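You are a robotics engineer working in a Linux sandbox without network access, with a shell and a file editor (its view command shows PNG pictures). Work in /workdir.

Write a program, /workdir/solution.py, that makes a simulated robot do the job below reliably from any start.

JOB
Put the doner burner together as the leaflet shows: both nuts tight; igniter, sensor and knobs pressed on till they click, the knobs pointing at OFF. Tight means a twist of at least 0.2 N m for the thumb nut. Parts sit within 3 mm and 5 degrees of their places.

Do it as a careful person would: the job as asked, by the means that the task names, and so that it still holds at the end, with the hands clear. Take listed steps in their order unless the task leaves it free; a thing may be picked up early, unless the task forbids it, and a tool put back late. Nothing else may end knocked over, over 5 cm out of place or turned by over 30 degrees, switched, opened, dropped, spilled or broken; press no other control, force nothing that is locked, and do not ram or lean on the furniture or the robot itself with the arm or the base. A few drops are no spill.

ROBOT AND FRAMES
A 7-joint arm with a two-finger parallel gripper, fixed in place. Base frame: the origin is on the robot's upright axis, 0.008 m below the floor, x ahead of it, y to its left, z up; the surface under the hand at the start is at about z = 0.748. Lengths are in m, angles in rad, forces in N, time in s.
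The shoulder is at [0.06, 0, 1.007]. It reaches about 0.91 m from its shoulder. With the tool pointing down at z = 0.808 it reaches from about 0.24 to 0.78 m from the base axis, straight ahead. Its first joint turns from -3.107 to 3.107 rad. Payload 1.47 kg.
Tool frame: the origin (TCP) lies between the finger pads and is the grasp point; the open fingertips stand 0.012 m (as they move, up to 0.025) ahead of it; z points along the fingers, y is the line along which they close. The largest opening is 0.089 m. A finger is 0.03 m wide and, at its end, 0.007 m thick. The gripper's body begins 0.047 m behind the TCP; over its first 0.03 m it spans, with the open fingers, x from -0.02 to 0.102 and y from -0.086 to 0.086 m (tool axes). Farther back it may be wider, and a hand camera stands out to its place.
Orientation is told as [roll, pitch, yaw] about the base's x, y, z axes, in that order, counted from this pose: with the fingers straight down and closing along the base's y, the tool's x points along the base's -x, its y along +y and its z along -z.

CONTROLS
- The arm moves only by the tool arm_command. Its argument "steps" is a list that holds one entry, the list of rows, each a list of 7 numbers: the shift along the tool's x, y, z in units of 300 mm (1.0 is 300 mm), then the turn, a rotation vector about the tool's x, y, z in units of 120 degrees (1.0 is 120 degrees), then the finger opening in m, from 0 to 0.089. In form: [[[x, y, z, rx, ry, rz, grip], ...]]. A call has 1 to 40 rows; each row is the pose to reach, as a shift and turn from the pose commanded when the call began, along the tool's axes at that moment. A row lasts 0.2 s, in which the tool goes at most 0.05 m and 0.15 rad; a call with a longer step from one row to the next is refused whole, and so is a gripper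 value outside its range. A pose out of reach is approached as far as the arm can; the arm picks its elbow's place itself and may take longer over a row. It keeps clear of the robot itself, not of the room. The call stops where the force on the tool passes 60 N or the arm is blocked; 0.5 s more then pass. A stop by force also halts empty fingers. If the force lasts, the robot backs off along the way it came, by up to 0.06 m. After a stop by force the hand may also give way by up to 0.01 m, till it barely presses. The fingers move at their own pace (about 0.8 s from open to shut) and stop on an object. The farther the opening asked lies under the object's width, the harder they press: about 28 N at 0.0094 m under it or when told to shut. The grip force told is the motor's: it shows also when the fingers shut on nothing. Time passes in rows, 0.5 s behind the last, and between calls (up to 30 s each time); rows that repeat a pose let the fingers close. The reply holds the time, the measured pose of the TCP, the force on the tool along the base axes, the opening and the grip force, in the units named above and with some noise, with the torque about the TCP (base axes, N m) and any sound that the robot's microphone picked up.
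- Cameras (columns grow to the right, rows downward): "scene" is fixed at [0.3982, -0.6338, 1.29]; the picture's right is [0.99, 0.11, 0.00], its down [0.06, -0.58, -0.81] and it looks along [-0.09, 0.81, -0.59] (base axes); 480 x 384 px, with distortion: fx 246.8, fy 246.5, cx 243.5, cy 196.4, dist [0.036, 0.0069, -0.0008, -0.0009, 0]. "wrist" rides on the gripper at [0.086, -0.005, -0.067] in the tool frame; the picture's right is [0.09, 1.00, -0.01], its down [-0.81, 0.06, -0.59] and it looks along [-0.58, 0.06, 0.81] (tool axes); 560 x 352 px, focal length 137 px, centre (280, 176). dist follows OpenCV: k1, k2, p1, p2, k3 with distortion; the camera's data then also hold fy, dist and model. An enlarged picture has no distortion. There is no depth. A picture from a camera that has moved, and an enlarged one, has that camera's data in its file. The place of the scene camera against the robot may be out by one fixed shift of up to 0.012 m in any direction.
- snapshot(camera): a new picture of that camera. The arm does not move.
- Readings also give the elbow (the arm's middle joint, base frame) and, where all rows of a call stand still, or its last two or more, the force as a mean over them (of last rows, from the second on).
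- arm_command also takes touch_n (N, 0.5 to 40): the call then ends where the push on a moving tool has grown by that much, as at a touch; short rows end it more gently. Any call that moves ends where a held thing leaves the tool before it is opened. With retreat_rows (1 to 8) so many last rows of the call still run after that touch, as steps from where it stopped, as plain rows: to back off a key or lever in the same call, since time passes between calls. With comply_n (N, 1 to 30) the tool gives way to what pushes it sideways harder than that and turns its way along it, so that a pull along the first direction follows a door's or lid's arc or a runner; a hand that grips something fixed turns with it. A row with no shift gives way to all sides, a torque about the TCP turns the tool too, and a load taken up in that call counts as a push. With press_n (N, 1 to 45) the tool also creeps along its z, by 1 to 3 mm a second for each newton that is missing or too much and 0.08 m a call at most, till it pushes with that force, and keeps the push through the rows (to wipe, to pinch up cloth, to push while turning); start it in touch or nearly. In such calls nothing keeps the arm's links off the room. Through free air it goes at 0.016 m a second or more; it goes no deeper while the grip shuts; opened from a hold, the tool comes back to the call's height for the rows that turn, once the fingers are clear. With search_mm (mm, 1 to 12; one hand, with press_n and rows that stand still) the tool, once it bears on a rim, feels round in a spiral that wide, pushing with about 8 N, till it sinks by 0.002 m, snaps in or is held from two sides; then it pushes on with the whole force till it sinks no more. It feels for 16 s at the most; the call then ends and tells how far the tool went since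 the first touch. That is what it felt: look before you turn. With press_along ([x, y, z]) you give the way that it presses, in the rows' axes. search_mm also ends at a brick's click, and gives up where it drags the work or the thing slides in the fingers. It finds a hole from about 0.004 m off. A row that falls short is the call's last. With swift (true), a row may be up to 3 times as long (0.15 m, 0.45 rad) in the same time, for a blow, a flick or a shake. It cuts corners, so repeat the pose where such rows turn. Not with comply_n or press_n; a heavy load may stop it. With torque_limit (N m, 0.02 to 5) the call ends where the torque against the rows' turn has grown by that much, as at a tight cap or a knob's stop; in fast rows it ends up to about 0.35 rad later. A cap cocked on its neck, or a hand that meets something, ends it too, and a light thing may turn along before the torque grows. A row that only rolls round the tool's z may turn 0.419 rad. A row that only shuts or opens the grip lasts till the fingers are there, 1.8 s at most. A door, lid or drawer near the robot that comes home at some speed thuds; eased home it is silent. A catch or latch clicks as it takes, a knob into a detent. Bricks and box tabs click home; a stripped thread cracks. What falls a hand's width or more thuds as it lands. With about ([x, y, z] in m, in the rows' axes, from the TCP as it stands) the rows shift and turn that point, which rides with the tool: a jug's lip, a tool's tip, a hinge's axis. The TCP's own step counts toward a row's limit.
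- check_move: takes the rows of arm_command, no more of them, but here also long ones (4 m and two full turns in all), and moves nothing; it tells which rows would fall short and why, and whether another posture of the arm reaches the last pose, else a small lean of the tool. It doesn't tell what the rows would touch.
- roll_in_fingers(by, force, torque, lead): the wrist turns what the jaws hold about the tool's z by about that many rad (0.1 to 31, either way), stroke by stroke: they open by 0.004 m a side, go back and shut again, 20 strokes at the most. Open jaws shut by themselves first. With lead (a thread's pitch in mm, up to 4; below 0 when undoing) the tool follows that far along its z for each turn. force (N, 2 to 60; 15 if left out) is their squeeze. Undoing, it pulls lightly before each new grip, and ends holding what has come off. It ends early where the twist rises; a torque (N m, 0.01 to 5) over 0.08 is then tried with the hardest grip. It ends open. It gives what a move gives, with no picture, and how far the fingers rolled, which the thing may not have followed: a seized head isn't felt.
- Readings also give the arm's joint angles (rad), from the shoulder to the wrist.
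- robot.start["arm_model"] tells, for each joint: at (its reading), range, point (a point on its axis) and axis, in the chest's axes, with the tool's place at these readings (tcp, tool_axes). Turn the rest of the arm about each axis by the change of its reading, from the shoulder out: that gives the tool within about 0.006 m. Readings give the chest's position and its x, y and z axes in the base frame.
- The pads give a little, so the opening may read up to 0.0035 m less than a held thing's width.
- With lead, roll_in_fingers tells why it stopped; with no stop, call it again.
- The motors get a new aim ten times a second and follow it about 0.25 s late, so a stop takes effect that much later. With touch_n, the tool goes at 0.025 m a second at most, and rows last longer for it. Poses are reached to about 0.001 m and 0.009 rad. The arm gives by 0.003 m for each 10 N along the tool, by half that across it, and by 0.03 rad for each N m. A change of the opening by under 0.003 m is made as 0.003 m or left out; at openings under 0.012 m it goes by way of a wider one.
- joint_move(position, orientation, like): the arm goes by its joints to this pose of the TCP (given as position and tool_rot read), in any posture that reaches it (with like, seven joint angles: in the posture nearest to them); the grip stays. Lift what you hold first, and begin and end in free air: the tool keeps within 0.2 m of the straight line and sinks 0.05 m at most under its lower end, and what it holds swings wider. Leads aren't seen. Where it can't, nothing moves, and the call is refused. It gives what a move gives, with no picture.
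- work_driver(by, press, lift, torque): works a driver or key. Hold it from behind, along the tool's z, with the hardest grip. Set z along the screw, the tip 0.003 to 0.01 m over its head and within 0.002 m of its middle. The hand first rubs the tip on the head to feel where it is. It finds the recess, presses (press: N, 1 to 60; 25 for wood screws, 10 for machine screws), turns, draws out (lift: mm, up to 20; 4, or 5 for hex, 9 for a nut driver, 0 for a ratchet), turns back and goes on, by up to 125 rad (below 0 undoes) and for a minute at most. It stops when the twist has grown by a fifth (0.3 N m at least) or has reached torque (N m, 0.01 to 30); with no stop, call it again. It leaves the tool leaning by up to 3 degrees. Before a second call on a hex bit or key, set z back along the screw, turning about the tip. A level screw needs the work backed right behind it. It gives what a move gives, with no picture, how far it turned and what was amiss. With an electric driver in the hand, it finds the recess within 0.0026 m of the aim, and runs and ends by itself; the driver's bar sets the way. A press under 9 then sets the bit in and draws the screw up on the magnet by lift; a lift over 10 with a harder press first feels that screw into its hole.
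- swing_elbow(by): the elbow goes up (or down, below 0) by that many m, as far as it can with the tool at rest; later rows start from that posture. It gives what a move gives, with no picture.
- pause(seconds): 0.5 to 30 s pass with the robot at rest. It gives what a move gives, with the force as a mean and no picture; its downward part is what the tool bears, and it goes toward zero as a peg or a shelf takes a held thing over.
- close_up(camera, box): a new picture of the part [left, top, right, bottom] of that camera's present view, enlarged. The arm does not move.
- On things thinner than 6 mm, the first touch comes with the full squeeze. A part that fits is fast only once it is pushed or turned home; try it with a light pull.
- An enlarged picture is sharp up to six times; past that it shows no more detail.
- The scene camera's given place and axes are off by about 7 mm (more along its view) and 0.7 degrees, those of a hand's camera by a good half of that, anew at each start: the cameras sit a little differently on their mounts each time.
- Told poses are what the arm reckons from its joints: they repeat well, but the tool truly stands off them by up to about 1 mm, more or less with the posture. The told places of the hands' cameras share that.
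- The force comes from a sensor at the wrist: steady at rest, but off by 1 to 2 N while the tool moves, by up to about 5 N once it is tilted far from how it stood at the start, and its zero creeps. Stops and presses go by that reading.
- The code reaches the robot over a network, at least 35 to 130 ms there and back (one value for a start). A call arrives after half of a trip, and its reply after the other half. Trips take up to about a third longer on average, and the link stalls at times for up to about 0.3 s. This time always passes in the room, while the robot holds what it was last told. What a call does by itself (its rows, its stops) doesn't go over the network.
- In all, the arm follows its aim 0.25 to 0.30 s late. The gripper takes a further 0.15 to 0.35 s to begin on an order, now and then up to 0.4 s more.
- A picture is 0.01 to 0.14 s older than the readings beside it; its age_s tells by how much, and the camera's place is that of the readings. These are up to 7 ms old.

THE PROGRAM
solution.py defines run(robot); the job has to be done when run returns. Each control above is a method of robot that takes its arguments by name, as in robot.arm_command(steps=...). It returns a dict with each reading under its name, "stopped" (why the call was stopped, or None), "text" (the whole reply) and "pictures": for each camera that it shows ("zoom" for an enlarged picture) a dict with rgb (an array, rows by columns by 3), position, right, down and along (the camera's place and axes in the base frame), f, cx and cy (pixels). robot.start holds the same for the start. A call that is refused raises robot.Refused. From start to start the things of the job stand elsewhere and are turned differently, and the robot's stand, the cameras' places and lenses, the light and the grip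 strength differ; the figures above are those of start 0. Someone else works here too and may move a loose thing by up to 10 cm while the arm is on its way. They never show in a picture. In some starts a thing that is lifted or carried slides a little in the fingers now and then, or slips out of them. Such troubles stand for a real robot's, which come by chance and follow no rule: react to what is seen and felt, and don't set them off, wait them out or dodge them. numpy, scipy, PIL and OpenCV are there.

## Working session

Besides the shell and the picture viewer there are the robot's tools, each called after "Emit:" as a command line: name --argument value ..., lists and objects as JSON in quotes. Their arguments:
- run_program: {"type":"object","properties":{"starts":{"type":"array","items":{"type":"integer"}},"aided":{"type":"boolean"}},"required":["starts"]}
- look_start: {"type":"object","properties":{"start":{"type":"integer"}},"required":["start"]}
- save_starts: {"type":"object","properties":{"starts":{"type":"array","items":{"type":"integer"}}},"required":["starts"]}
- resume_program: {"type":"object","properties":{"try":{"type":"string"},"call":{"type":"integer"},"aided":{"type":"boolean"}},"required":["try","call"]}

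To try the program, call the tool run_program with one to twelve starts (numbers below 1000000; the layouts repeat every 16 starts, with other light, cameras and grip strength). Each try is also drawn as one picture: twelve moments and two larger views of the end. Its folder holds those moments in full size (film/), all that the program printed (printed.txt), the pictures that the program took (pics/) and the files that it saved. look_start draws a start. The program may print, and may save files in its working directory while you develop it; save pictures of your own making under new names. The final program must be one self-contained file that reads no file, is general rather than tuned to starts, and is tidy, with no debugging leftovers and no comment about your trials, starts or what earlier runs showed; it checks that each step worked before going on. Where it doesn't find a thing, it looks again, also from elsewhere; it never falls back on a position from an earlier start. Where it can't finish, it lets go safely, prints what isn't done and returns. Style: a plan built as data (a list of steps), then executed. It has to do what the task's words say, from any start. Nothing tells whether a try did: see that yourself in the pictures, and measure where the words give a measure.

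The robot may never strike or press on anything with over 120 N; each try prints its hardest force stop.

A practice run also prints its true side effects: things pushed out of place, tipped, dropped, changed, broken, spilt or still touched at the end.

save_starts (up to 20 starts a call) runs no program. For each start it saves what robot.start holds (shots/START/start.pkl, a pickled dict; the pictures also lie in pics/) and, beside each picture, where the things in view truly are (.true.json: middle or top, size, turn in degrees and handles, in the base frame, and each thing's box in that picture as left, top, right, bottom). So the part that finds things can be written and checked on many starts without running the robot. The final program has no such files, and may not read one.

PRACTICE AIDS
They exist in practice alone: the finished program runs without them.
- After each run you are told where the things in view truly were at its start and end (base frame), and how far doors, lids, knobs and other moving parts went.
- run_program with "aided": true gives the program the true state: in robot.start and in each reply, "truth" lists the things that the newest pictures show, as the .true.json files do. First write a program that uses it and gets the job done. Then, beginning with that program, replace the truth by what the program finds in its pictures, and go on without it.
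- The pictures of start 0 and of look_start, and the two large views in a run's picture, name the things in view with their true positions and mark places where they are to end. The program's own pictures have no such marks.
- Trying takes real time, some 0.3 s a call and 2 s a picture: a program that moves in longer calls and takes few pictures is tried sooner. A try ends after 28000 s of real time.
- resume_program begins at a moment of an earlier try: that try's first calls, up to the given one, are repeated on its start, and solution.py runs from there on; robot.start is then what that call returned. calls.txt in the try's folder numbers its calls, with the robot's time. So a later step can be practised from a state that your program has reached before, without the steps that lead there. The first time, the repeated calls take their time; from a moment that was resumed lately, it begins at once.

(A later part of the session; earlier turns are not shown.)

```bash
cd /workdir && ./ll 200 | grep -v "^ t[0-9]" | grep -v "take_stock\| inspect" | head -120
```

```text
/workdir/runs/015_start21
 match get_bearings v[25, 27] 0.74 case[ 0.6306 -0.2718 0.7847] yaw-106 tilt0 TRUE d[-0.6 0.8 1.3] yaw-106 tilt0
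STEP tile 1 cpu45
 PICK tile[0.7084 0.0065 0.7486] yaw170 tilt1 lean0 roll0.2 play14
 match pick v[39] 0.90 tile[0.7083 0.0062 0.7486] yaw170 tilt1 TRUE d[-0.3 -0.2 -0.6] yaw-10 tilt0
 match sight_case v[40] 0.67 case[ 0.6305 -0.2719 0.7847] yaw-106 tilt0 TRUE d[-0.5 0.9 1.3] yaw-106 tilt0
 match sight_held v[41] 0.89 tile[ 0.6939 -0.1715 0.8616] yaw-107 tilt1 TRUE d[0.1 0.5 0.4] yaw73 tilt1
 match sight_held v[41] 0.68 tile[ 0.6939 -0.1713 0.862 ] yaw-106 tilt0 TRUE d[ 0.1 0.3 -0. ] yaw73 tilt1
 match check v[42, 43] 0.86 tile[ 0.6951 -0.1707 0.7915] yaw-106 tilt0 TRUE d[-0.1 -0.3 -0.5] yaw74 tilt0
STEP tile 2 cpu46
 PICK tile[ 0.4106 -0.0154 0.7483] yaw133 tilt0 lean0 roll0.8 play14
 match pick v[46] 0.90 tile[ 0.4106 -0.0151 0.7483] yaw133 tilt0 TRUE d[-0.6 0.1 -0.3] yaw-47 tilt0
 match sight_case v[47] 0.81 case[ 0.6305 -0.2712 0.7847] yaw-106 tilt0 TRUE d[-0.5 0.2 1.3] yaw-106 tilt0
 match sight_held v[48] 0.89 tile[ 0.6747 -0.2372 0.8623] yaw73 tilt1 TRUE d[-0.7 -0.8 -0.3] yaw-106 tilt1
 match sight_held v[48] 0.69 tile[ 0.6749 -0.2373 0.8627] yaw74 tilt0 TRUE d[-0.9 -0.7 -0.7] yaw-106 tilt1
 match check v[49, 50] 0.87 tile[ 0.6754 -0.2372 0.7912] yaw74 tilt1 TRUE d[-0.4 0.2 -0.2] yaw-106 tilt0
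STEP tile 3 cpu46
 PICK tile[0.7417 0.1046 0.7482] yaw71 tilt0 lean0 roll-1.1 play14
 match pick v[53] 0.92 tile[0.742 0.1047 0.7482] yaw71 tilt0 TRUE d[-0. 0.3 -0.2] yaw71 tilt0
 match sight_case v[54] 0.77 case[ 0.6304 -0.2711 0.7847] yaw-106 tilt0 TRUE d[-0.4 0.1 1.3] yaw-106 tilt0
 match sight_held v[55] 0.83 tile[ 0.6557 -0.3001 0.8622] yaw-106 tilt0 TRUE d[-0.7 -0.9 0.8] yaw-107 tilt0
 match sight_held v[55] 0.59 tile[ 0.6554 -0.3009 0.8626] yaw-106 tilt0 TRUE d[-0.4 -0.1 0.4] yaw-107 tilt0
 match check v[56, 57] 0.86 tile[ 0.6564 -0.3008 0.791 ] yaw-106 tilt0 TRUE d[-0.4 -0.2 -0. ] yaw-106 tilt0
STEP tile 4 cpu47
 PICK tile[ 0.5117 -0.0261 0.7483] yaw130 tilt1 lean1 roll0.8 play14
 match pick v[60] 0.91 tile[ 0.5116 -0.0263 0.7483] yaw130 tilt1 TRUE d[-0.6 0.3 -0.3] yaw-50 tilt0
 match sight_case v[61] 0.68 case[ 0.6304 -0.272 0.7847] yaw-106 tilt0 TRUE d[-0.4 1. 1.3] yaw-106 tilt0
 match sight_held v[62] 0.85 tile[ 0.6365 -0.3667 0.8624] yaw74 tilt0 TRUE d[-0.5 -0.3 0.6] yaw-106 tilt0
 match sight_held v[62] 0.68 tile[ 0.6364 -0.3674 0.8624] yaw74 tilt0 TRUE d[-0.4 0.4 0.6] yaw-106 tilt0
 match check v[63, 64] 0.86 tile[ 0.6374 -0.3675 0.7913] yaw74 tilt1 TRUE d[-0.4 0.5 -0.3] yaw-106 tilt0
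STEP igniter cpu47
 PICK igniter[ 0.4719 -0.6154 0.7752] yaw0 tilt0 lean8 roll0.1 play14
 match pick v[67] 0.70 igniter[ 0.4722 -0.6154 0.7752] yaw0 tilt0 TRUE d[-0.2 0.4 -1.2] yaw153 tilt0
 match sight_case v[68] 0.80 case[ 0.6307 -0.272 0.7847] yaw-106 tilt0 TRUE d[-0.7 1. 1.3] yaw-106 tilt0
 match sight_held v[69] 0.83 igniter[ 0.6427 -0.1907 0.8787] yaw44 tilt1 TRUE d[0.3 0.7 0.3] yaw-164 tilt0
 match sight_held v[69] 0.68 igniter[ 0.6427 -0.1909 0.8793] yaw44 tilt0 TRUE d[ 0.3 0.9 -0.3] yaw-164 tilt0
 match check v[70, 71] 0.89 igniter[ 0.643 -0.192 0.8121] yaw44 tilt0 TRUE d[ 0. 0. -0.1] yaw-162 tilt0
 match sight_case v[72] 0.75 case[ 0.6305 -0.2719 0.7847] yaw-106 tilt0 TRUE d[-0.5 0.9 1.3] yaw-106 tilt0
 match check v[73, 74] 0.89 igniter[ 0.643 -0.1916 0.8104] yaw44 tilt0 TRUE d[-0. -0.4 -0.4] yaw-163 tilt0
STEP sensor cpu48
 PICK sensor[ 0.482 -0.6652 0.7748] yaw0 tilt0 lean24 roll0.0 play14
 match pick v[77] 0.86 sensor[ 0.4822 -0.6647 0.7748] yaw0 tilt0 TRUE d[-0.2 -0.3 -0.8] yaw-102 tilt0
 match sight_case v[78] 0.82 case[ 0.6307 -0.2712 0.7847] yaw-106 tilt0 TRUE d[-0.7 0.2 1.3] yaw-106 tilt0
 match sight_held v[79] 0.59 sensor[ 0.6028 -0.3225 0.8789] yaw29 tilt2 TRUE d[1.2 1.5 1.1] yaw-73 tilt1
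 match sight_held v[79] 0.56 sensor[ 0.6035 -0.3231 0.8806] yaw29 tilt0 TRUE d[ 0.5 2.1 -0.6] yaw-73 tilt1
 match check v[80, 81] 0.86 sensor[ 0.6051 -0.3217 0.8115] yaw29 tilt0 TRUE d[-0.1 0.7 0.5] yaw-73 tilt0
 match sight_case v[82] 0.73 case[ 0.6303 -0.2715 0.7847] yaw-106 tilt0 TRUE d[-0.3 0.5 1.3] yaw-106 tilt0
 match check v[83, 84] 0.87 sensor[ 0.6051 -0.3219 0.8099] yaw29 tilt0 TRUE d[-0.1 -0.1 0.1] yaw-72 tilt0
STEP spacer 1 cpu50
 PICK spacer[ 0.4923 -0.5187 0.7611] yaw0 tilt0 lean0 roll-0.1 play14
 match pick v[87] 0.92 spacer[ 0.4924 -0.5184 0.7611] yaw0 tilt0 TRUE d[-0.4 0.4 -1.1] yaw146 tilt0
 match sight_case v[88] 0.58 case[ 0.6305 -0.2707 0.7847] yaw-106 tilt0 TRUE d[-0.5 -0.3 1.3] yaw-106 tilt0
 match sight_held v[89] 0.85 spacer[ 0.7093 -0.1178 0.8661] yaw119 tilt1 TRUE d[-0.3 0.8 0.9] yaw-95 tilt0
 match sight_held v[89] 0.51 spacer[ 0.7095 -0.1181 0.8674] yaw119 tilt0 TRUE d[-0.5 1.1 -0.4] yaw-95 tilt0
 match check v[90, 91] 0.93 spacer[ 0.7095 -0.1183 0.7959] yaw119 tilt0 TRUE d[-0.5 0.3 -0.9] yaw-84 tilt0
STEP spacer 2 cpu51
 PICK spacer[ 0.426 -0.7272 0.753 ] yaw-0 tilt0 lean30 roll-0.1 play14
 match pick v[94] 0.89 spacer[ 0.4258 -0.727 0.753 ] yaw-0 tilt0 TRUE d[ 0.2 -0. 0. ] yaw-8 tilt0
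 match sight_case v[95] 0.81 case[ 0.6306 -0.2718 0.7847] yaw-106 tilt0 TRUE d[-0.6 0.8 1.3] yaw-106 tilt0
 match sight_held v[96] 0.77 spacer[ 0.621 -0.4201 0.8659] yaw-16 tilt1 TRUE d[-1. 0.1 0.1] yaw-24 tilt1
 match sight_held v[96] 0.61 spacer[ 0.6208 -0.4197 0.8659] yaw-16 tilt0 TRUE d[-0.8 -0.3 0.1] yaw-24 tilt1
 match check v[97, 98] 0.94 spacer[ 0.6221 -0.4204 0.7953] yaw-16 tilt0 TRUE d[-0.1 0.4 -0.3] yaw-23 tilt0
STEP guard cpu52
 PICK guard[ 0.4529 -0.286 0.7592] yaw54 tilt0 lean0 roll1.6 play14
 match pick v[101] 0.75 guard[ 0.4527 -0.2867 0.7592] yaw54 tilt0 TRUE d[ 0.3 1.7 -0.2] yaw54 tilt0
 match sight_case v[102] 0.71 case[ 0.6305 -0.2714 0.7847] yaw-106 tilt0 TRUE d[-0.5 0.4 1.3] yaw-106 tilt0
 match sight_held v[103] 0.76 guard[ 0.666 -0.2669 0.8638] yaw74 tilt0 TRUE d[-0. -1.1 -0.8] yaw74 tilt0
 match sight_held v[103] 0.58 guard[ 0.6658 -0.2691 0.8634] yaw74 tilt0 TRUE d[ 0.2 1.1 -0.4] yaw74 tilt0
 match check v[104, 105] 0.66 guard[ 0.6657 -0.2696 0.8099] yaw74 tilt0 TRUE d[0.3 0.6 0.1] yaw74 tilt0
STEP nut 1 cpu53
 PICK nut[ 0.4314 -0.4897 0.7567] yaw0 tilt1 lean0 roll0.1 play14
 match pick v[108] 0.86 nut[ 0.4309 -0.4899 0.7567] yaw0 tilt1 TRUE d[0.1 0.9 0.3] yaw-10 tilt0
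 match sight_case v[109] 0.64 case[ 0.6304 -0.2718 0.7847] yaw-106 tilt0 TRUE d[-0.4 0.8 1.3] yaw-106 tilt0
 match sight_held v[110] 0.86 nut[ 0.7103 -0.1173 0.8622] yaw44 tilt1 TRUE d[-0.3 0.3 -0.2] yaw33 tilt0
 match sight_held v[110] 0.59 nut[ 0.7107 -0.118 0.8631] yaw44 tilt0 TRUE d[-0.7 1. -1.1] yaw33 tilt0
 match check v[111, 112] 0.87 nut[ 0.7097 -0.1184 0.8289] yaw44 tilt0 TRUE d[0.3 0.4 0.1] yaw31 tilt0
 match sight_case v[113] 0.64 case[ 0.631 -0.2715 0.7847] yaw-106 tilt0 TRUE d[-1. 0.5 1.3] yaw-106 tilt0
TWIST 0.21 [True, True] 45.39933546516619
TWIST 0.24 [True, True] 45.40433546382955
TWIST 0.27 [True, True] 45.42732993132428
TWIST 0.3 [True, True] 45.44434145417951
TWIST 0.33 [True, True] 45.47433746250055
TWIST 0.36 [True, True] 45.4833374461662
TWIST 0.4 [True, False] 46.08333103491761
 match check v[114, 115] 0.85 nut[ 0.7101 -0.1184 0.8207] yaw44 tilt0 TRUE d[-0.1 0.4 -0.7] yaw-37 tilt0
STEP nut 2 cpu54
 PICK nut[ 0.6125 -0.5099 0.7494] yaw0 tilt1 lean13 roll0.3 play14
 match pick v[118] 0.87 nut[ 0.6126 -0.5103 0.7494] yaw0 tilt1 TRUE d[-0.6 0.3 -0.4] yaw66 tilt0
 match sight_case v[119] 0.72 case[ 0.631 -0.2716 0.7847] yaw-106 tilt0 TRUE d[-1. 1.6 1.3] yaw-106 tilt0
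 match sight_held v[120] 0.85 nut[ 0.6224 -0.4194 0.863 ] yaw29 tilt0 TRUE d[-0.4 0.4 -0. ] yaw95 tilt1
 match sight_held v[120] 0.64 nut[ 0.6224 -0.4199 0.8629] yaw29 tilt0 TRUE d[-0.4 0.9 0.1] yaw95 tilt1
 match check v[121, 122] 0.86 nut[ 0.6219 -0.4197 0.8291] yaw29 tilt0 TRUE d[ 0.1 0.7 -0.1] yaw97 tilt0
 match sight_case v[123] 0.55 case[ 0.631 -0.2718 0.7847] yaw-106 tilt0 TRUE d[-1. 1.8 1.3] yaw-106 tilt0
TWIST 0.21 [True, True] 45.11319209746456
TWIST 0.24 [True, True] 45.160194100797895
TWIST 0.27 [True, True] 45.19519410013122
TWIST 0.3 [True, True] 45.232192092129765
TWIST 0.33 [True, True] 45.26519209346381
TWIST 0.36 [True, False] 45.86020210770414
TWIST 0.4 [True, True] 46.18212483017577
 match check v[124, 125] 0.87 nut[ 0.6221 -0.4199 0.8204] yaw29 tilt1 TRUE d[-0.1 -0.1 -0.4] yaw28 tilt0
STEP knob 1 cpu56
 PICK knob[ 0.3037 -0.6568 0.7555] yaw108 tilt0 lean0 roll1.6 play14
 match pick v[128] 0.88 knob[ 0.3042 -0.6569 0.7555] yaw107 tilt0 TRUE d[-0.2 -0.1 0.5] yaw108 tilt0
 match sight_case v[129] 0.75 case[ 0.6307 -0.2721 0.7847] yaw-106 tilt0 TRUE d[-0.7 1.1 1.3] yaw-106 tilt0
 match sight_held v[130] 0.92 knob[ 0.6348 -0.1335 0.8699] yaw-106 tilt1 TRUE d[0.2 0.5 0.1] yaw-106 tilt0
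 match sight_held v[130] 0.89 knob[ 0.6351 -0.1336 0.8704] yaw-106 tilt0 TRUE d[-0.1 0.6 -0.4] yaw-106 tilt0
 match check v[131, 132] 0.89 knob[ 0.6344 -0.1334 0.8043] yaw-107 tilt0 TRUE d[-0.4 0.4 -0.3] yaw-106 tilt0
 match sight_case v[133] 0.74 case[ 0.6306 -0.2718 0.7847] yaw-106 tilt0 TRUE d[-0.6 0.8 1.3] yaw-106 tilt0
 match check v[134, 135] 0.87 knob[ 0.6332 -0.1333 0.8036] yaw-106 tilt0 TRUE d[-0.2 0.3 -0.6] yaw-106 tilt0
STEP knob 2 cpu57
 PICK knob[ 0.2797 -0.4059 0.7558] yaw-144 tilt0 lean0 roll-0.1 play14
 match pick v[138] 0.85 knob[ 0.2795 -0.4058 0.7558] yaw-144 tilt0 TRUE d[-0.5 0.8 0.2] yaw-144 tilt0
 match sight_case v[139] 0.76 case[ 0.63 -0.2714 0.7847] yaw-106 tilt0 TRUE d[-1. 1.4 1.3] yaw-106 tilt0
 match sight_held v[140] 0.93 knob[ 0.5656 -0.3667 0.8683] yaw-107 tilt0 TRUE d[0.4 0.7 0.7] yaw-107 tilt0
 match sight_held v[140] 0.84 knob[ 0.5659 -0.3669 0.8689] yaw-107 tilt0 TRUE d[0.1 0.9 0.1] yaw-107 tilt0
 match check v[141, 142] 0.92 knob[ 0.5659 -0.3659 0.8041] yaw-105 tilt0 TRUE d[ 0.1 -0.1 -0.1] yaw-105 tilt0
 match sight_case v[143] 0.78 case[ 0.6299 -0.2715 0.7847] yaw-106 tilt0 TRUE d[-0.9 1.5 1.3] yaw-106 tilt0
 match check v[144, 145] 0.90 knob[ 0.5657 -0.3662 0.8032] yaw-106 tilt0 TRUE d[-0.7 0.2 -0.2] yaw-106 tilt0
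END
```

```bash
cd /workdir && wc -l src/*.py && cat src/a_base.py src/b_solids.py src/c_shapes.py
```

```text
   95 src/a_base.py
  167 src/b_solids.py
   96 src/c_shapes.py
   89 src/collect.py
  160 src/d_vision.py
   71 src/dbg.py
  156 src/e_arm.py
   86 src/exp1.py
   75 src/exp2.py
   26 src/exp3.py
  162 src/f_search.py
   63 src/g_eye.py
  111 src/h_scene.py
  117 src/i_grasps.py
   26 src/j_plan.py
  174 src/k_looking.py
  288 src/l_fitting.py
   11 src/m_run.py
 1973 total
"""Puts the doner burner together as its leaflet shows.

The hand camera is calibrated on the burner case, every part is found by fitting its
shape to the edges in close-up pictures, and a list of steps (PLAN) is worked through.
Shapes are given in mm at nominal size; everything else is in m, rad, N and the base frame.
"""
from dataclasses import dataclass, field, replace
from functools import cached_property, lru_cache
from itertools import product

import cv2
import numpy as np
from scipy import ndimage
from scipy.spatial.transform import Rotation

UP = np.array([0.0, 0.0, 1.0])
MM = 0.001


class Trouble(Exception):
    """An action did not work out; its step may be tried again."""


class Lost(Exception):
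    """The job cannot go on."""


# ---------------------------------------------------------------- geometry

def turn(vector):
    return Rotation.from_rotvec(vector).as_matrix()


def turn_z(angle):
    return turn(UP * angle)


def turn_vector(matrix):
    return Rotation.from_matrix(matrix).as_rotvec()


def norm(v):
    return np.linalg.norm(v, axis=-1)


def unit(v):
    v = np.asarray(v, float)
    return v / (norm(v)[..., None] + 1e-12)


def wrap(angle):
    return (angle + np.pi) % (2 * np.pi) - np.pi


def heading(angle):
    return np.stack([np.cos(angle), np.sin(angle), np.zeros_like(angle)], -1)


def bearing(v):
    return np.arctan2(v[1], v[0])


def angle_between(a, b):
    return np.arctan2(norm(np.cross(a, b)), np.dot(a, b))


def swing(a, b):
    """The shortest turn, as a rotation vector, that takes direction a to b."""
    return unit(np.cross(a, b)) * angle_between(a, b)


@dataclass(frozen=True, eq=False)
class Pose:
    p: np.ndarray = field(default_factory=lambda: np.zeros(3))
    R: np.ndarray = field(default_factory=lambda: np.eye(3))

    def __mul__(self, other):
        return Pose(self.R @ other.p + self.p, self.R @ other.R)

    def inverse(self):
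        return Pose(-self.R.T @ self.p, self.R.T)

    def out(self, points):
        return np.asarray(points) @ self.R.T + self.p

    def into(self, points):
        return (np.asarray(points) - self.p) @ self.R

    def shifted(self, by):
        return Pose(self.p + by, self.R)

    def turned(self, vector, about=None):
        about = self.p if about is None else about
        R = turn(vector)
        return Pose(about + R @ (self.p - about), R @ self.R)


# ---------------------------------------------------------------- solids and their edges
# An edge sample is a row: point (3), tangent (3), sign. Seen from outside, sign +1 means
# that the side to the left of the tangent is the brighter one, -1 the darker, 0 either.

def line_samples(a, b, step, sign=0):
    a, b = np.asarray(a, float), np.asarray(b, float)
    n = max(1, int(norm(b - a) / step))
    points = a + np.outer((np.arange(n) + 0.5) / n, b - a)
    return np.column_stack([points, np.tile(unit(b - a), (n, 1)), np.full(n, sign)])


def ring_samples(x, y, z, r, step, sign=0):
    n = max(12, int(2 * np.pi * r / step))
    out = heading(np.arange(n) * 2 * np.pi / n)
    return np.column_stack([out * r + [x, y, z], np.cross(UP, out), np.full(n, sign)])


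def rect_samples(x0, x1, y0, y1, z, step, sign=0):
    corners = [(x0, y0, z), (x1, y0, z), (x1, y1, z), (x0, y1, z)]
    return np.vstack([line_samples(corners[i - 1], corners[i], step, sign) for i in range(4)])


def slab(start, way, low, high):
    way = np.where(np.abs(way) < 1e-9, 1e-9, way)
    a, b = (low - start) / way, (high - start) / way
    return np.minimum(a, b), np.maximum(a, b)


class Box:
    def __init__(self, x0, x1, y0, y1, z0, z1, edges="top bottom sides"):
        self.low, self.high = np.array([x0, y0, z0], float), np.array([x1, y1, z1], float)
        self.edges = edges

    def fixed_edges(self, step):
        (x0, y0, z0), (x1, y1, z1) = self.low, self.high
        found = [rect_samples(x0, x1, y0, y1, z, step)
                 for z, name in ((z1, "top"), (z0, "bottom")) if name in self.edges]
        if "sides" in self.edges:
            found += [line_samples((x, y, z0), (x, y, z1), step) for x in (x0, x1) for y in (y0, y1)]
        return found

    def contour(self, eye, step):
        return []

    def crossing(self, start, way, margin):
        near, far = slab(start, way, self.low - margin, self.high + margin)
        return near.max(-1), far.min(-1)

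    def distance(self, points):
        outside = np.maximum(self.low - points, points - self.high)
        return norm(np.maximum(outside, 0)) + np.minimum(outside.max(-1), 0)

    def surface(self, step):
        axes = [np.linspace(a, b, int((b - a) / step) + 2) for a, b in zip(self.low, self.high)]
        points = np.stack(np.meshgrid(*axes), -1).reshape(-1, 3)
        return points[self.distance(points) > -1e-6]


class Cylinder:
    def __init__(self, r, z0, z1, x=0.0, y=0.0, edges="top bottom sides"):
        self.r, self.z0, self.z1, self.xy, self.edges = r, z0, z1, np.array([x, y], float), edges

    def fixed_edges(self, step):
        return [ring_samples(*self.xy, z, self.r, step)
                for z, name in ((self.z1, "top"), (self.z0, "bottom")) if name in self.edges]

    def contour(self, eye, step):
        to_eye = eye[:2] - self.xy
        if "sides" not in self.edges or norm(to_eye) < 1.5 * self.r:
            return []
        half = np.arccos(self.r / norm(to_eye))
        feet = [self.xy + self.r * heading(bearing(to_eye) + side * half)[:2] for side in (-1, 1)]
        return [line_samples((*foot, self.z0), (*foot, self.z1), step) for foot in feet]

    def crossing(self, start, way, margin):
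        near, far = slab(start[..., 2], way[..., 2], self.z0 - margin, self.z1 + margin)
        offset, flat = start[..., :2] - self.xy, way[..., :2]
        a, b = (flat ** 2).sum(-1) + 1e-12, (offset * flat).sum(-1)
        square = b * b - a * ((offset ** 2).sum(-1) - (self.r + margin) ** 2)
        root = np.sign(square) * np.sqrt(np.abs(square))
        return np.maximum(near, (-b - root) / a), np.minimum(far, (-b + root) / a)

    def distance(self, points):
        outside = np.stack([norm(points[..., :2] - self.xy) - self.r,
                            np.maximum(self.z0 - points[..., 2], points[..., 2] - self.z1)], -1)
        return norm(np.maximum(outside, 0)) + np.minimum(outside.max(-1), 0)

    def surface(self, step):
        levels = np.linspace(self.z0, self.z1, int((self.z1 - self.z0) / step) + 2)
        rings = [(z, self.r) for z in levels] + [(z, self.r / 2) for z in (self.z0, self.z1)]
        return np.vstack([ring_samples(*self.xy, z, r, step)[:, :3] for z, r in rings])


class Shape:
    """A union of solids with marks (prints, holes) on it. A dark shape shows no creases."""

    def __init__(self, solids, marks=(), step=1.5, grain=4.0, dark=False):
        self.solids, self.step, self.dark = solids, step, dark
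        self.fixed = np.vstack([e for solid in solids for e in solid.fixed_edges(step)] + [np.zeros((0, 7))])
        self.marks = np.vstack([*marks, np.zeros((0, 7))])
        self.cloud = np.vstack([solid.surface(grain) for solid in solids])
        self.cloud = self.cloud[self.distance(self.cloud) > -0.1]
        self.middle = (self.cloud.min(0) + self.cloud.max(0)) / 2
        self.radius = norm(self.cloud - self.middle).max()
        self.width = np.ptp(self.cloud[:, 1])

    def hides(self, points, eye, margin):
        hidden = np.zeros(points.shape[:-1], bool)
        for solid in self.solids:
            near, far = solid.crossing(points, eye - points, margin)
            hidden |= (far > near) & (far > 0) & (near < 1)
        return hidden

    def visible_edges(self, eye):
        samples = np.vstack([self.fixed] + [e for s in self.solids for e in s.contour(eye, self.step)])
        if self.dark:
            left = 0.3 * unit(np.cross(eye - samples[:, :3], samples[:, 3:6]))
            covered = [self.hides(2 * (samples[:, :3] + side * left) - eye, eye, 0) for side in (-1, 1)]
            samples[:, 6] = covered[0].astype(float) - covered[1]
            samples = samples[samples[:, 6] != 0]
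        samples = np.vstack([samples, self.marks])
        return samples[~self.hides(samples[:, :3], eye, -0.15)]

    def distance(self, points):
        return np.min([solid.distance(points) for solid in self.solids], 0)


@dataclass(frozen=True, eq=False)
class Body:
    """A shape of a given size at a pose."""
    kind: str
    shape: Shape
    pose: Pose
    scale: float = 1.0

    def out(self, points):
        return self.pose.out(np.asarray(points, float) * (self.scale * MM))

    def into(self, points):
        return self.pose.into(points) / (self.scale * MM)

    def at(self, pose):
        return replace(self, pose=pose)

    def distance(self, points):
        return self.shape.distance(self.into(points)) * self.scale * MM

    def hides(self, points, eye, margin=1.0):
        return self.shape.hides(self.into(points), self.into(eye), margin)

    @property
    def middle(self):
        return self.out(self.shape.middle)

    @property
    def radius(self):
        return self.shape.radius * self.scale * MM

    @property
    def cloud(self):
        return self.out(self.shape.cloud)

    @property
    def axis(self):
        return self.pose.R[:, 2]


# ---------------------------------------------------------------- the things of the job
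# The case's frame: origin in the middle of its top, x toward the gas inlet, y toward the tiles.

CASE_HEIGHT, STUD_TOP, SOCKET_TOP, STEM_TOP, RIM_TOP = 44.0, 46.0, 14.0, 16.0, 3.6
POCKETS = [(-105, 35), (-35, 35), (35, 35), (105, 35)]
STUDS = [(-162, 35), (162, 35)]
SOCKETS = [(-70, -10), (70, -10)]
DIALS = [(-125, -36), (125, -36)]
BOARD_TOP, REST_TOP = 8.0, 14.0


def case_shape():
    solids = [Box(-178.1, 178.1, -73.4, 74.6, -CASE_HEIGHT, 0, "top"),
              Box(-141.5, 141.5, 8.4, 61.6, 0, RIM_TOP, ""), Box(178, 204, -44, -28, -30, -14, "")]
    marks = [rect_samples(-54.8, 54.8, -67.7, -28.4, 0, 2, -1)]
    marks += [rect_samples(-141.5, 141.5, 8.4, 61.6, z, 2.5, -1) for z in (0, RIM_TOP)]
    for stud, socket, dial in zip(STUDS, SOCKETS, DIALS):
        solids += [Cylinder(3.8, 0, STUD_TOP - 0.8, *stud), Cylinder(7.85, 0, SOCKET_TOP, *socket),
                   Cylinder(6.5, 0, 5, *dial, ""), Cylinder(2.8, 5, STEM_TOP - 0.3, *dial, "top sides")]
        marks += [ring_samples(*dial, 0, 33.5, 3), ring_samples(*socket, SOCKET_TOP, 3.3, 1.5, -1)]
    return Shape(solids, marks, step=2.0, grain=6.0)


def guard_shape():
    solids = [Box(148, 176, -28, 28, 0, 7.6, "top bottom"), Box(-176, -148, -28, 28, 0, 7.6, "top bottom"),
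              Box(-149, 149, 25, 28, 0, 7.6, "top bottom"), Box(-149, 149, -28, -25, 0, 7.6, "top bottom")]
    return Shape(solids, [ring_samples(x, 0, 7.6, 4.8, 1.0) for x, _ in STUDS], step=3.0)


def probe_shape(tip_radius, tip_top):
    return Shape([Cylinder(3, 0, 13, edges="bottom sides"), Cylinder(6, 11.8, 36),
                  Cylinder(3.5, 36, 38.5, edges=""), Cylinder(tip_radius, 38.5, tip_top, edges="top sides")],
                 step=1.0, grain=3.0)


def board_shape():
    posts = [Cylinder(3.2, BOARD_TOP, 16, x, 42, "") for x in (-86, -30)]
    posts += [Cylinder(7, BOARD_TOP, 22, x, 42, "top") for x in (28, 85)]
    return Shape([Box(-114.5, 114.5, -74.5, 74.5, 0, BOARD_TOP - 0.4, "top")] + posts,
                 [ring_samples(x, 42, 22, 3.6, 1.0, -1) for x in (28, 85)], step=4.0, grain=5.0)


SHAPES = {
    "case": case_shape(),
    "board": board_shape(),
    "rest": Shape([Box(99, 111, -36, 36, 0, REST_TOP, "top"), Box(-111, -99, -36, 36, 0, REST_TOP, "top"),
                   Box(-100, 100, -7, 7, 0, 4, "top")], step=3.0),
    "guard": guard_shape(),
    "tile": Shape([Box(-32.4, 32.4, -22.4, 22.4, 0.4, 12.5)], step=2.0),
    "igniter": probe_shape(1.33, 49.5),
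    "sensor": probe_shape(2.3, 48.5),
    "spacer": Shape([Cylinder(8.9, 0.2, 21.8)], [ring_samples(0, 0, 21.8, 5.3, 1.5, -1),
                                                 ring_samples(0, 0, 0.2, 5.3, 1.5, 1)], 1.2, 3.0, dark=True),
    "nut": Shape([Cylinder(13.45, 4, 14), Cylinder(8, 0, 4, edges="bottom sides")],
                 [ring_samples(0, 0, 14, 4.4, 0.8, -1), ring_samples(0, 0, 0, 4.4, 0.8, 1)], 1.3, 3.0),
    "knob": Shape([Cylinder(19, 0, 11.4), Box(-5.4, 5.4, -17.4, 17.4, 10.4, 26.8)],
                  [rect_samples(-1.42, 1.42, 2.9, 16.2, 28, 0.6, 1)], dark=True),
}


# ---------------------------------------------------------------- the hand

def tip_depth(opening):
    """How far the fingertips stand ahead of the TCP; they swing on links."""
    return np.sqrt(0.055 ** 2 - (opening / 2 - 0.0092) ** 2) - 0.0304


def mirrored(x0, x1, y0, y1, z0, z1):
    return [Box(x0, x1, y0, y1, z0, z1), Box(x0, x1, -y1, -y0, z0, z1)]


def finger_outline(opening):
    """The ends of the fingers as the hand camera sees them."""
    y, z = opening / MM / 2, tip_depth(opening) / MM - 1.8
    shape = Shape(mirrored(-14.3, 13.5, y, y + 1.1, z - 34, z + 1) + mirrored(-16.8, 16.1, y + 1, y + 6.9, z - 34, z),
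                  step=0.7, grain=20, dark=True)
    shape.fixed = shape.fixed[shape.fixed[:, 2] > z - 14]
    return shape


@lru_cache(maxsize=256)
def hand_shape(opening_mm, whole):
    """The room that the fingers and the gripper take; whole: with the camera and the wrist."""
    y, z = opening_mm / 2, tip_depth(opening_mm * MM) / MM
    solids = (mirrored(-16, 16, y, y + 7, z - 18, z) + mirrored(-16.5, 16.5, y, y + 12, z - 36, z - 18)
              + mirrored(-19, 19, y, y + 24, z - 52, z - 36) + mirrored(-19, 19, min(y, 12), y + 42, -47, z - 52)
              + [Box(-30, 30, -86, 86, -77, -47)])
    if whole:
        solids += [Box(30, 104, -32, 32, -115, -47), Box(-45, 60, -62, 62, -300, -77)]
    return Shape(solids, grain=300)


def hand(tool, opening, whole=True):
    return Body("hand", hand_shape(round(opening / MM), whole), tool)
```

```bash
cd /workdir && cat src/d_vision.py src/e_arm.py
```

```text
# ---------------------------------------------------------------- pictures and shape fitting

class View:
    """A picture with its camera; mount corrects the camera's told pose."""

    def __init__(self, picture, mount=Pose(), blockers=()):
        self.rgb = np.asarray(picture["rgb"], np.float32)
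        self.height, self.width = self.rgb.shape[:2]
        self.f, self.centre = picture["f"], np.array([picture["cx"], picture["cy"]]) - 0.5
        axes = np.column_stack([picture["right"], picture["down"], picture["along"]])
        self.told = Pose(np.array(picture["position"], float), Rotation.from_matrix(axes).as_matrix())
        self.pose = self.told * mount
        self.blockers = list(blockers)
        self.layers = {}

    def project(self, points, pose=None):
        q = (pose or self.pose).into(points)
        return self.centre + self.f * q[..., :2] / np.maximum(q[..., 2:], 1e-4)

    def onto_level(self, pixels, z):
        flat = (np.asarray(pixels, float) - self.centre) / self.f
        rays = np.concatenate([flat, np.ones_like(flat[..., :1])], -1) @ self.pose.R.T
        return self.pose.p + rays * (z - self.pose.p[2]) / np.minimum(rays[..., 2:], -1e-3)

    def holds(self, pixels, border=1):
        return ((pixels >= border) & (pixels <= [self.width - 1 - border, self.height - 1 - border])).all(-1)

    def sees(self, points, others=()):
        seen = self.holds(self.project(points), 2)
        for body in [*self.blockers, *others]:
            seen &= ~body.hides(points, self.pose.p)
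        return seen

    def pixel_size(self, points):
        return np.maximum(self.pose.into(points)[..., 2], 0.02) / self.f

    def layer(self, blur):
        """Brightness and two colour differences, blurred."""
        blur = 0.7 * 1.5 ** max(0, round(np.log(max(blur, 0.1) / 0.7) / np.log(1.5)))
        if blur not in self.layers:
            mix = np.array([[0.33, 0.34, 0.33], [1.0, 0.0, -1.0], [0.6, -1.2, 0.6]], np.float32)
            self.layers[blur] = cv2.GaussianBlur(self.rgb @ mix.T, (0, 0), blur)
        return self.layers[blur], blur


def sample(image, pixels):
    """Bilinear look-up at pixels of any array shape (..., 2)."""
    flat = pixels.reshape(-1, 2).astype(np.float32)
    padded = np.vstack([flat, np.zeros((-len(flat) % 512 or 512, 2), np.float32)]).reshape(-1, 512, 2)
    values = cv2.remap(image, padded, None, cv2.INTER_LINEAR, borderMode=cv2.BORDER_REPLICATE)
    return values.reshape(-1, *image.shape[2:])[:len(flat)].reshape(*pixels.shape[:-1], *image.shape[2:])


@dataclass
class Edges:
    """The visible edge samples of a body in one view, and where the picture shows them."""
    local: np.ndarray
    pixels: np.ndarray
    normals: np.ndarray
    signs: np.ndarray
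    sizes: np.ndarray
    found: np.ndarray = None
    weights: np.ndarray = None


def expected_edges(view, body, others=()):
    samples = body.shape.visible_edges(body.into(view.pose.p))
    samples = samples[view.sees(body.out(samples[:, :3]), others)]
    points = body.out(samples[:, :3])
    pixels = view.project(points)
    along = unit(view.project(body.out(samples[:, :3] + 0.1 * samples[:, 3:6])) - pixels)
    normals = np.column_stack([along[:, 1], -along[:, 0]])
    return Edges(samples[:, :3], pixels, normals, samples[:, 6], view.pixel_size(points))


def colour_step(image, spots, gap, signs):
    """The size of the colour step of the wanted sign across the spots: plain and as a contrast."""
    ahead, behind = sample(image, spots + gap), sample(image, spots - gap)
    step = ahead - behind
    size = np.sqrt(np.einsum("...i,...i", step, step)) * (step[..., 0] * signs >= 0)
    return size, size / (40 + (ahead[..., 0] + behind[..., 0]) / 2)


def clearness(contrast):
    return contrast ** 2 / (contrast ** 2 + 0.05 ** 2)


def find_edges(view, body, window, others=()):
    """Looks up to window (m) to either side of each expected edge sample."""
    edges = expected_edges(view, body, others)
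    if len(edges.local) == 0:
        return replace(edges, found=edges.pixels, weights=np.zeros(0))
    reach = np.maximum(window / edges.sizes, 1.5)
    image, blur = view.layer(np.median(reach) / 8)
    grid = np.linspace(-1.0, 1.0, 25)
    normals = edges.normals[:, None]
    spots = edges.pixels[:, None] + (reach[:, None] * grid)[..., None] * normals
    gap = (0.5 + 0.8 * blur) * normals
    size, contrast = colour_step(image, spots, gap, edges.signs[:, None])
    left, middle, right = size[:, :-2], size[:, 1:-1], size[:, 2:]
    merit = ((middle >= left) & (middle > right)) * np.sqrt(contrast[:, 1:-1]) * np.exp(-grid[1:-1] ** 2)
    rows, best = np.arange(len(merit)), merit.argmax(1)
    a, b, c = left[rows, best], middle[rows, best], right[rows, best]
    offset = grid[best + 1] + np.clip((c - a) / (2 * (2 * b - a - c) + 1e-9), -0.5, 0.5) * (grid[1] - grid[0])
    edges.found = edges.pixels + (offset * reach)[:, None] * edges.normals
    edges.weights = clearness(contrast[rows, best + 1]) * (merit[rows, best] > 0) * view.holds(edges.found)
    return edges


def edge_errors(view, body, edges, camera=None):
    moved = view.project(body.out(edges.local), camera) - edges.found
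    return (moved * edges.normals).sum(1) * edges.sizes


def robust_solve(errors_of, x, found, window, spread, rounds=4):
    """A Gauss-Newton step with Cauchy weights; spread is how far each unknown may be from zero."""
    weights = np.concatenate([edges.weights for edges in found])
    tolerance = np.maximum(0.3 * window, 0.4 * np.concatenate([edges.sizes for edges in found]))
    errors = errors_of(x)
    jacobian = np.column_stack([(errors_of(x + d) - errors) / 1e-5 for d in 1e-5 * np.eye(len(x))])
    prior = 1 / np.maximum(spread, 1e-9) ** 2
    move = np.zeros(len(x))
    for _ in range(rounds):
        w = weights / (1 + ((errors + jacobian @ move) / tolerance) ** 2) / (3 * tolerance) ** 2
        move = -np.linalg.solve((jacobian.T * w) @ jacobian + np.diag(prior),
                                jacobian.T @ (w * errors) + prior * x)
    return x + move


def displaced(body, x, axes=np.eye(3)):
    """The body shifted by x[:3], turned about its middle by x[3:6] and grown by x[6]."""
    pose = body.pose.turned(axes @ x[3:6], body.middle).shifted(axes @ x[:3])
    return replace(body, pose=pose, scale=body.scale * (1 + x[6]))


def match(views, body, others=()):
    """The share of the body's expected edges that the views show where they should be."""
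    hits = []
    for view in views:
        edges = find_edges(view, body, 0.8 * MM, others)
        tolerance = np.maximum(0.6 * MM, 1.0 * edges.sizes)
        hits.append(edges.weights * np.exp(-(edge_errors(view, body, edges) / tolerance) ** 2))
    hits = np.concatenate(hits)
    return hits.sum() / (len(hits) + 5)


def fit(views, body, spread, windows=(4, 2.5, 1.5, 1, 0.7), others=(), axes=np.eye(3)):
    """Moves the body onto its edges. Spread: freedom in shift (3), turn (3) and size."""
    x = np.zeros(7)
    for window in windows:
        found = [find_edges(view, displaced(body, x, axes), window * MM, others) for view in views]

        def errors_of(y):
            moved = displaced(body, y, axes)
            return np.concatenate([edge_errors(view, moved, edges) for view, edges in zip(views, found)])

        x = robust_solve(errors_of, x, found, window * MM, np.asarray(spread, float))
    return displaced(body, x, axes)


# ---------------------------------------------------------------- the arm

FINGERS_DOWN = np.diag([-1.0, 1.0, -1.0])
SHOULDER = np.array([0.06, 0.0, 1.007])
WIDE_OPEN = 0.089
ROW_SHIFT, ROW_TURN, ROW_ROLL, MOST_ROWS = 0.045, 0.14, 0.4, 40
MOST_STRETCH, MOST_ROLL = 0.642, 2.65


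def attitude(yaw, lean=(0.0, 0.0, 0.0)):
    """Tool axes: fingers down, turned by yaw, then leaned by a level rotation vector."""
    return turn(lean) @ turn_z(yaw) @ FINGERS_DOWN


def yaw_and_lean(R):
    lean = swing(-UP, R[:, 2])
    return bearing(-(turn(-lean) @ R)[:, 0]), lean


def wrist_offset(pose):
    return pose.p - 0.247 * pose.R[:, 2] - SHOULDER


def stretch(pose):
    """The distance from the shoulder to the wrist's joint that the pose takes."""
    offset = wrist_offset(pose)
    along = offset @ pose.R[:, 2]
    return np.hypot(along, np.sqrt(max(offset @ offset - along ** 2, 0)) - 0.076)


def roll(pose):
    """Roughly the angle of the last joint; zero where the hand camera points away from the robot."""
    return wrap(bearing(wrist_offset(pose)) - np.pi - yaw_and_lean(pose.R)[0])


def reachable(pose):
    return stretch(pose) < MOST_STRETCH and abs(roll(pose)) < MOST_ROLL and norm(wrist_offset(pose)[:2]) > 0.19


def outward(point, angle):
    """The rotation vector that leans the fingers away from the robot."""
    return np.cross(heading(bearing(point - SHOULDER)), UP) * angle


def leaned(pose, about=None, most_stretch=MOST_STRETCH):
    """The pose leaned outward about a point just as far as the arm needs to reach it."""
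    step = outward(pose.p, 0.01)
    for _ in range(100):
        if stretch(pose) < most_stretch:
            break
        pose = pose.turned(step, about)
    return pose


def poses_between(a, b, pace=ROW_SHIFT):
    """Poses on the straight way from a to b, turning the way that the last joint allows."""
    (yaw, lean), (last_yaw, last_lean) = yaw_and_lean(a.R), yaw_and_lean(b.R)
    allowed = wrap(bearing(wrist_offset(b)) - bearing(wrist_offset(a))) - roll(b) + roll(a)
    change = allowed + wrap(last_yaw - yaw - allowed)
    n = int(max(norm(b.p - a.p) / pace, (abs(change) + norm(last_lean - lean)) / ROW_TURN)) + 1
    poses = [Pose(a.p + t * (b.p - a.p), attitude(yaw + t * change, lean + t * (last_lean - lean)))
             for t in np.arange(1, n + 1) / n]
    return [leaned(pose, most_stretch=MOST_STRETCH + 0.003) for pose in poses]


class Arm:
    """Moves the tool to poses in the base frame and keeps the last readings."""

    def __init__(self, robot):
        self.robot = robot
        self.opening = WIDE_OPEN
        self.heard = ""
        self.read(robot.start)
        self.aim = self.pose

    def read(self, reply):
        self.reply = reply
        self.pose = Pose(np.array(reply["position"], float),
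                         Rotation.from_euler("xyz", reply["tool_rot"]).as_matrix() @ FINGERS_DOWN)
        self.force = np.array(reply.get("mean force", reply["ft_force"]), float)
        self.torque = np.array(reply["ft_torque"], float)
        self.width = reply["grip_width"]
        self.heard += "".join(line for line in reply["text"].splitlines() if line.startswith("heard"))
        return reply

    def call(self, control, **arguments):
        """Any control after which the commanded pose is not known."""
        self.read(getattr(self.robot, control)(**arguments))
        self.aim = self.pose
        return self.reply

    def follow(self, poses, **options):
        """Runs through the poses, a row each. Tells whether the call was stopped on its way."""
        for first in range(0, len(poses), MOST_ROWS):
            part = poses[first:first + MOST_ROWS]
            steps = [self.aim.inverse() * pose for pose in part]
            rows = [[*(s.p / 0.3), *(turn_vector(s.R) / np.radians(120)), self.opening] for s in steps]
            reply = self.read(self.robot.arm_command(steps=[np.round(rows, 8).tolist()], **options))
            self.aim = part[-1]
            if reply["stopped"] or "out of reach" in reply["text"]:
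                self.aim = self.pose
                return True
        return False

    def move(self, pose, pace=ROW_SHIFT, **options):
        return self.follow(poses_between(self.aim, pose, pace), **options)

    def grip(self, opening):
        self.opening = float(np.clip(opening, 0, WIDE_OPEN))
        self.follow([self.aim] * 2)
        return self.width

    def go(self, pose, pace=ROW_SHIFT):
        if self.move(pose, pace) and self.reply["stopped"]:
            raise Trouble(f"the arm was stopped ({self.reply['stopped']})")

    def settle(self, pose):
        """Goes to a pose in free air and takes out what is left of the error."""
        self.go(pose, 0.02)
        for _ in range(2):
            shift, twist = self.pose.p - pose.p, turn_vector(self.pose.R @ pose.R.T)
            if norm(shift) < 0.7 * MM and norm(twist) < 0.008:
                break
            self.aim = pose.shifted(0.8 * shift).turned(0.8 * twist)
            self.go(pose)

    def lower(self, pose, pace=0.003):
        """Goes slowly to the pose or till something bears the tool. Gives the height that is left."""
        for _ in range(5):
            height = self.pose.p[2]
            if not self.move(pose, pace, touch_n=3.5) or height - self.pose.p[2] < MM:
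                break
        return self.pose.p[2] - pose.p[2]

    def press(self, newtons, rows=10, **options):
        """Pushes straight down. The push stays on, unless the call was a search."""
        self.follow([self.aim] * rows, press_n=newtons, press_along=(-UP @ self.aim.R).tolist(), **options)
        self.aim = self.pose

    def ease(self):
        for _ in range(3):
            self.press(1, comply_n=1)
            if self.force[2] < 5:
                break

    def unfold(self):
        """Takes up a posture with the elbow up and the last joint in the middle of its range."""
        angle = float(np.clip(bearing(self.pose.p - SHOULDER), -1, 1))
        position = SHOULDER + 0.4 * heading(angle) + 0.07 * UP
        self.call("joint_move", position=position.tolist(), orientation=[0, 0, float(wrap(angle - np.pi))],
                  like=[angle, -0.2, 0, 1.9, 0, 1.2, 0])

    def raise_elbow(self):
        self.read(self.robot.swing_elbow(by=0.2))
```

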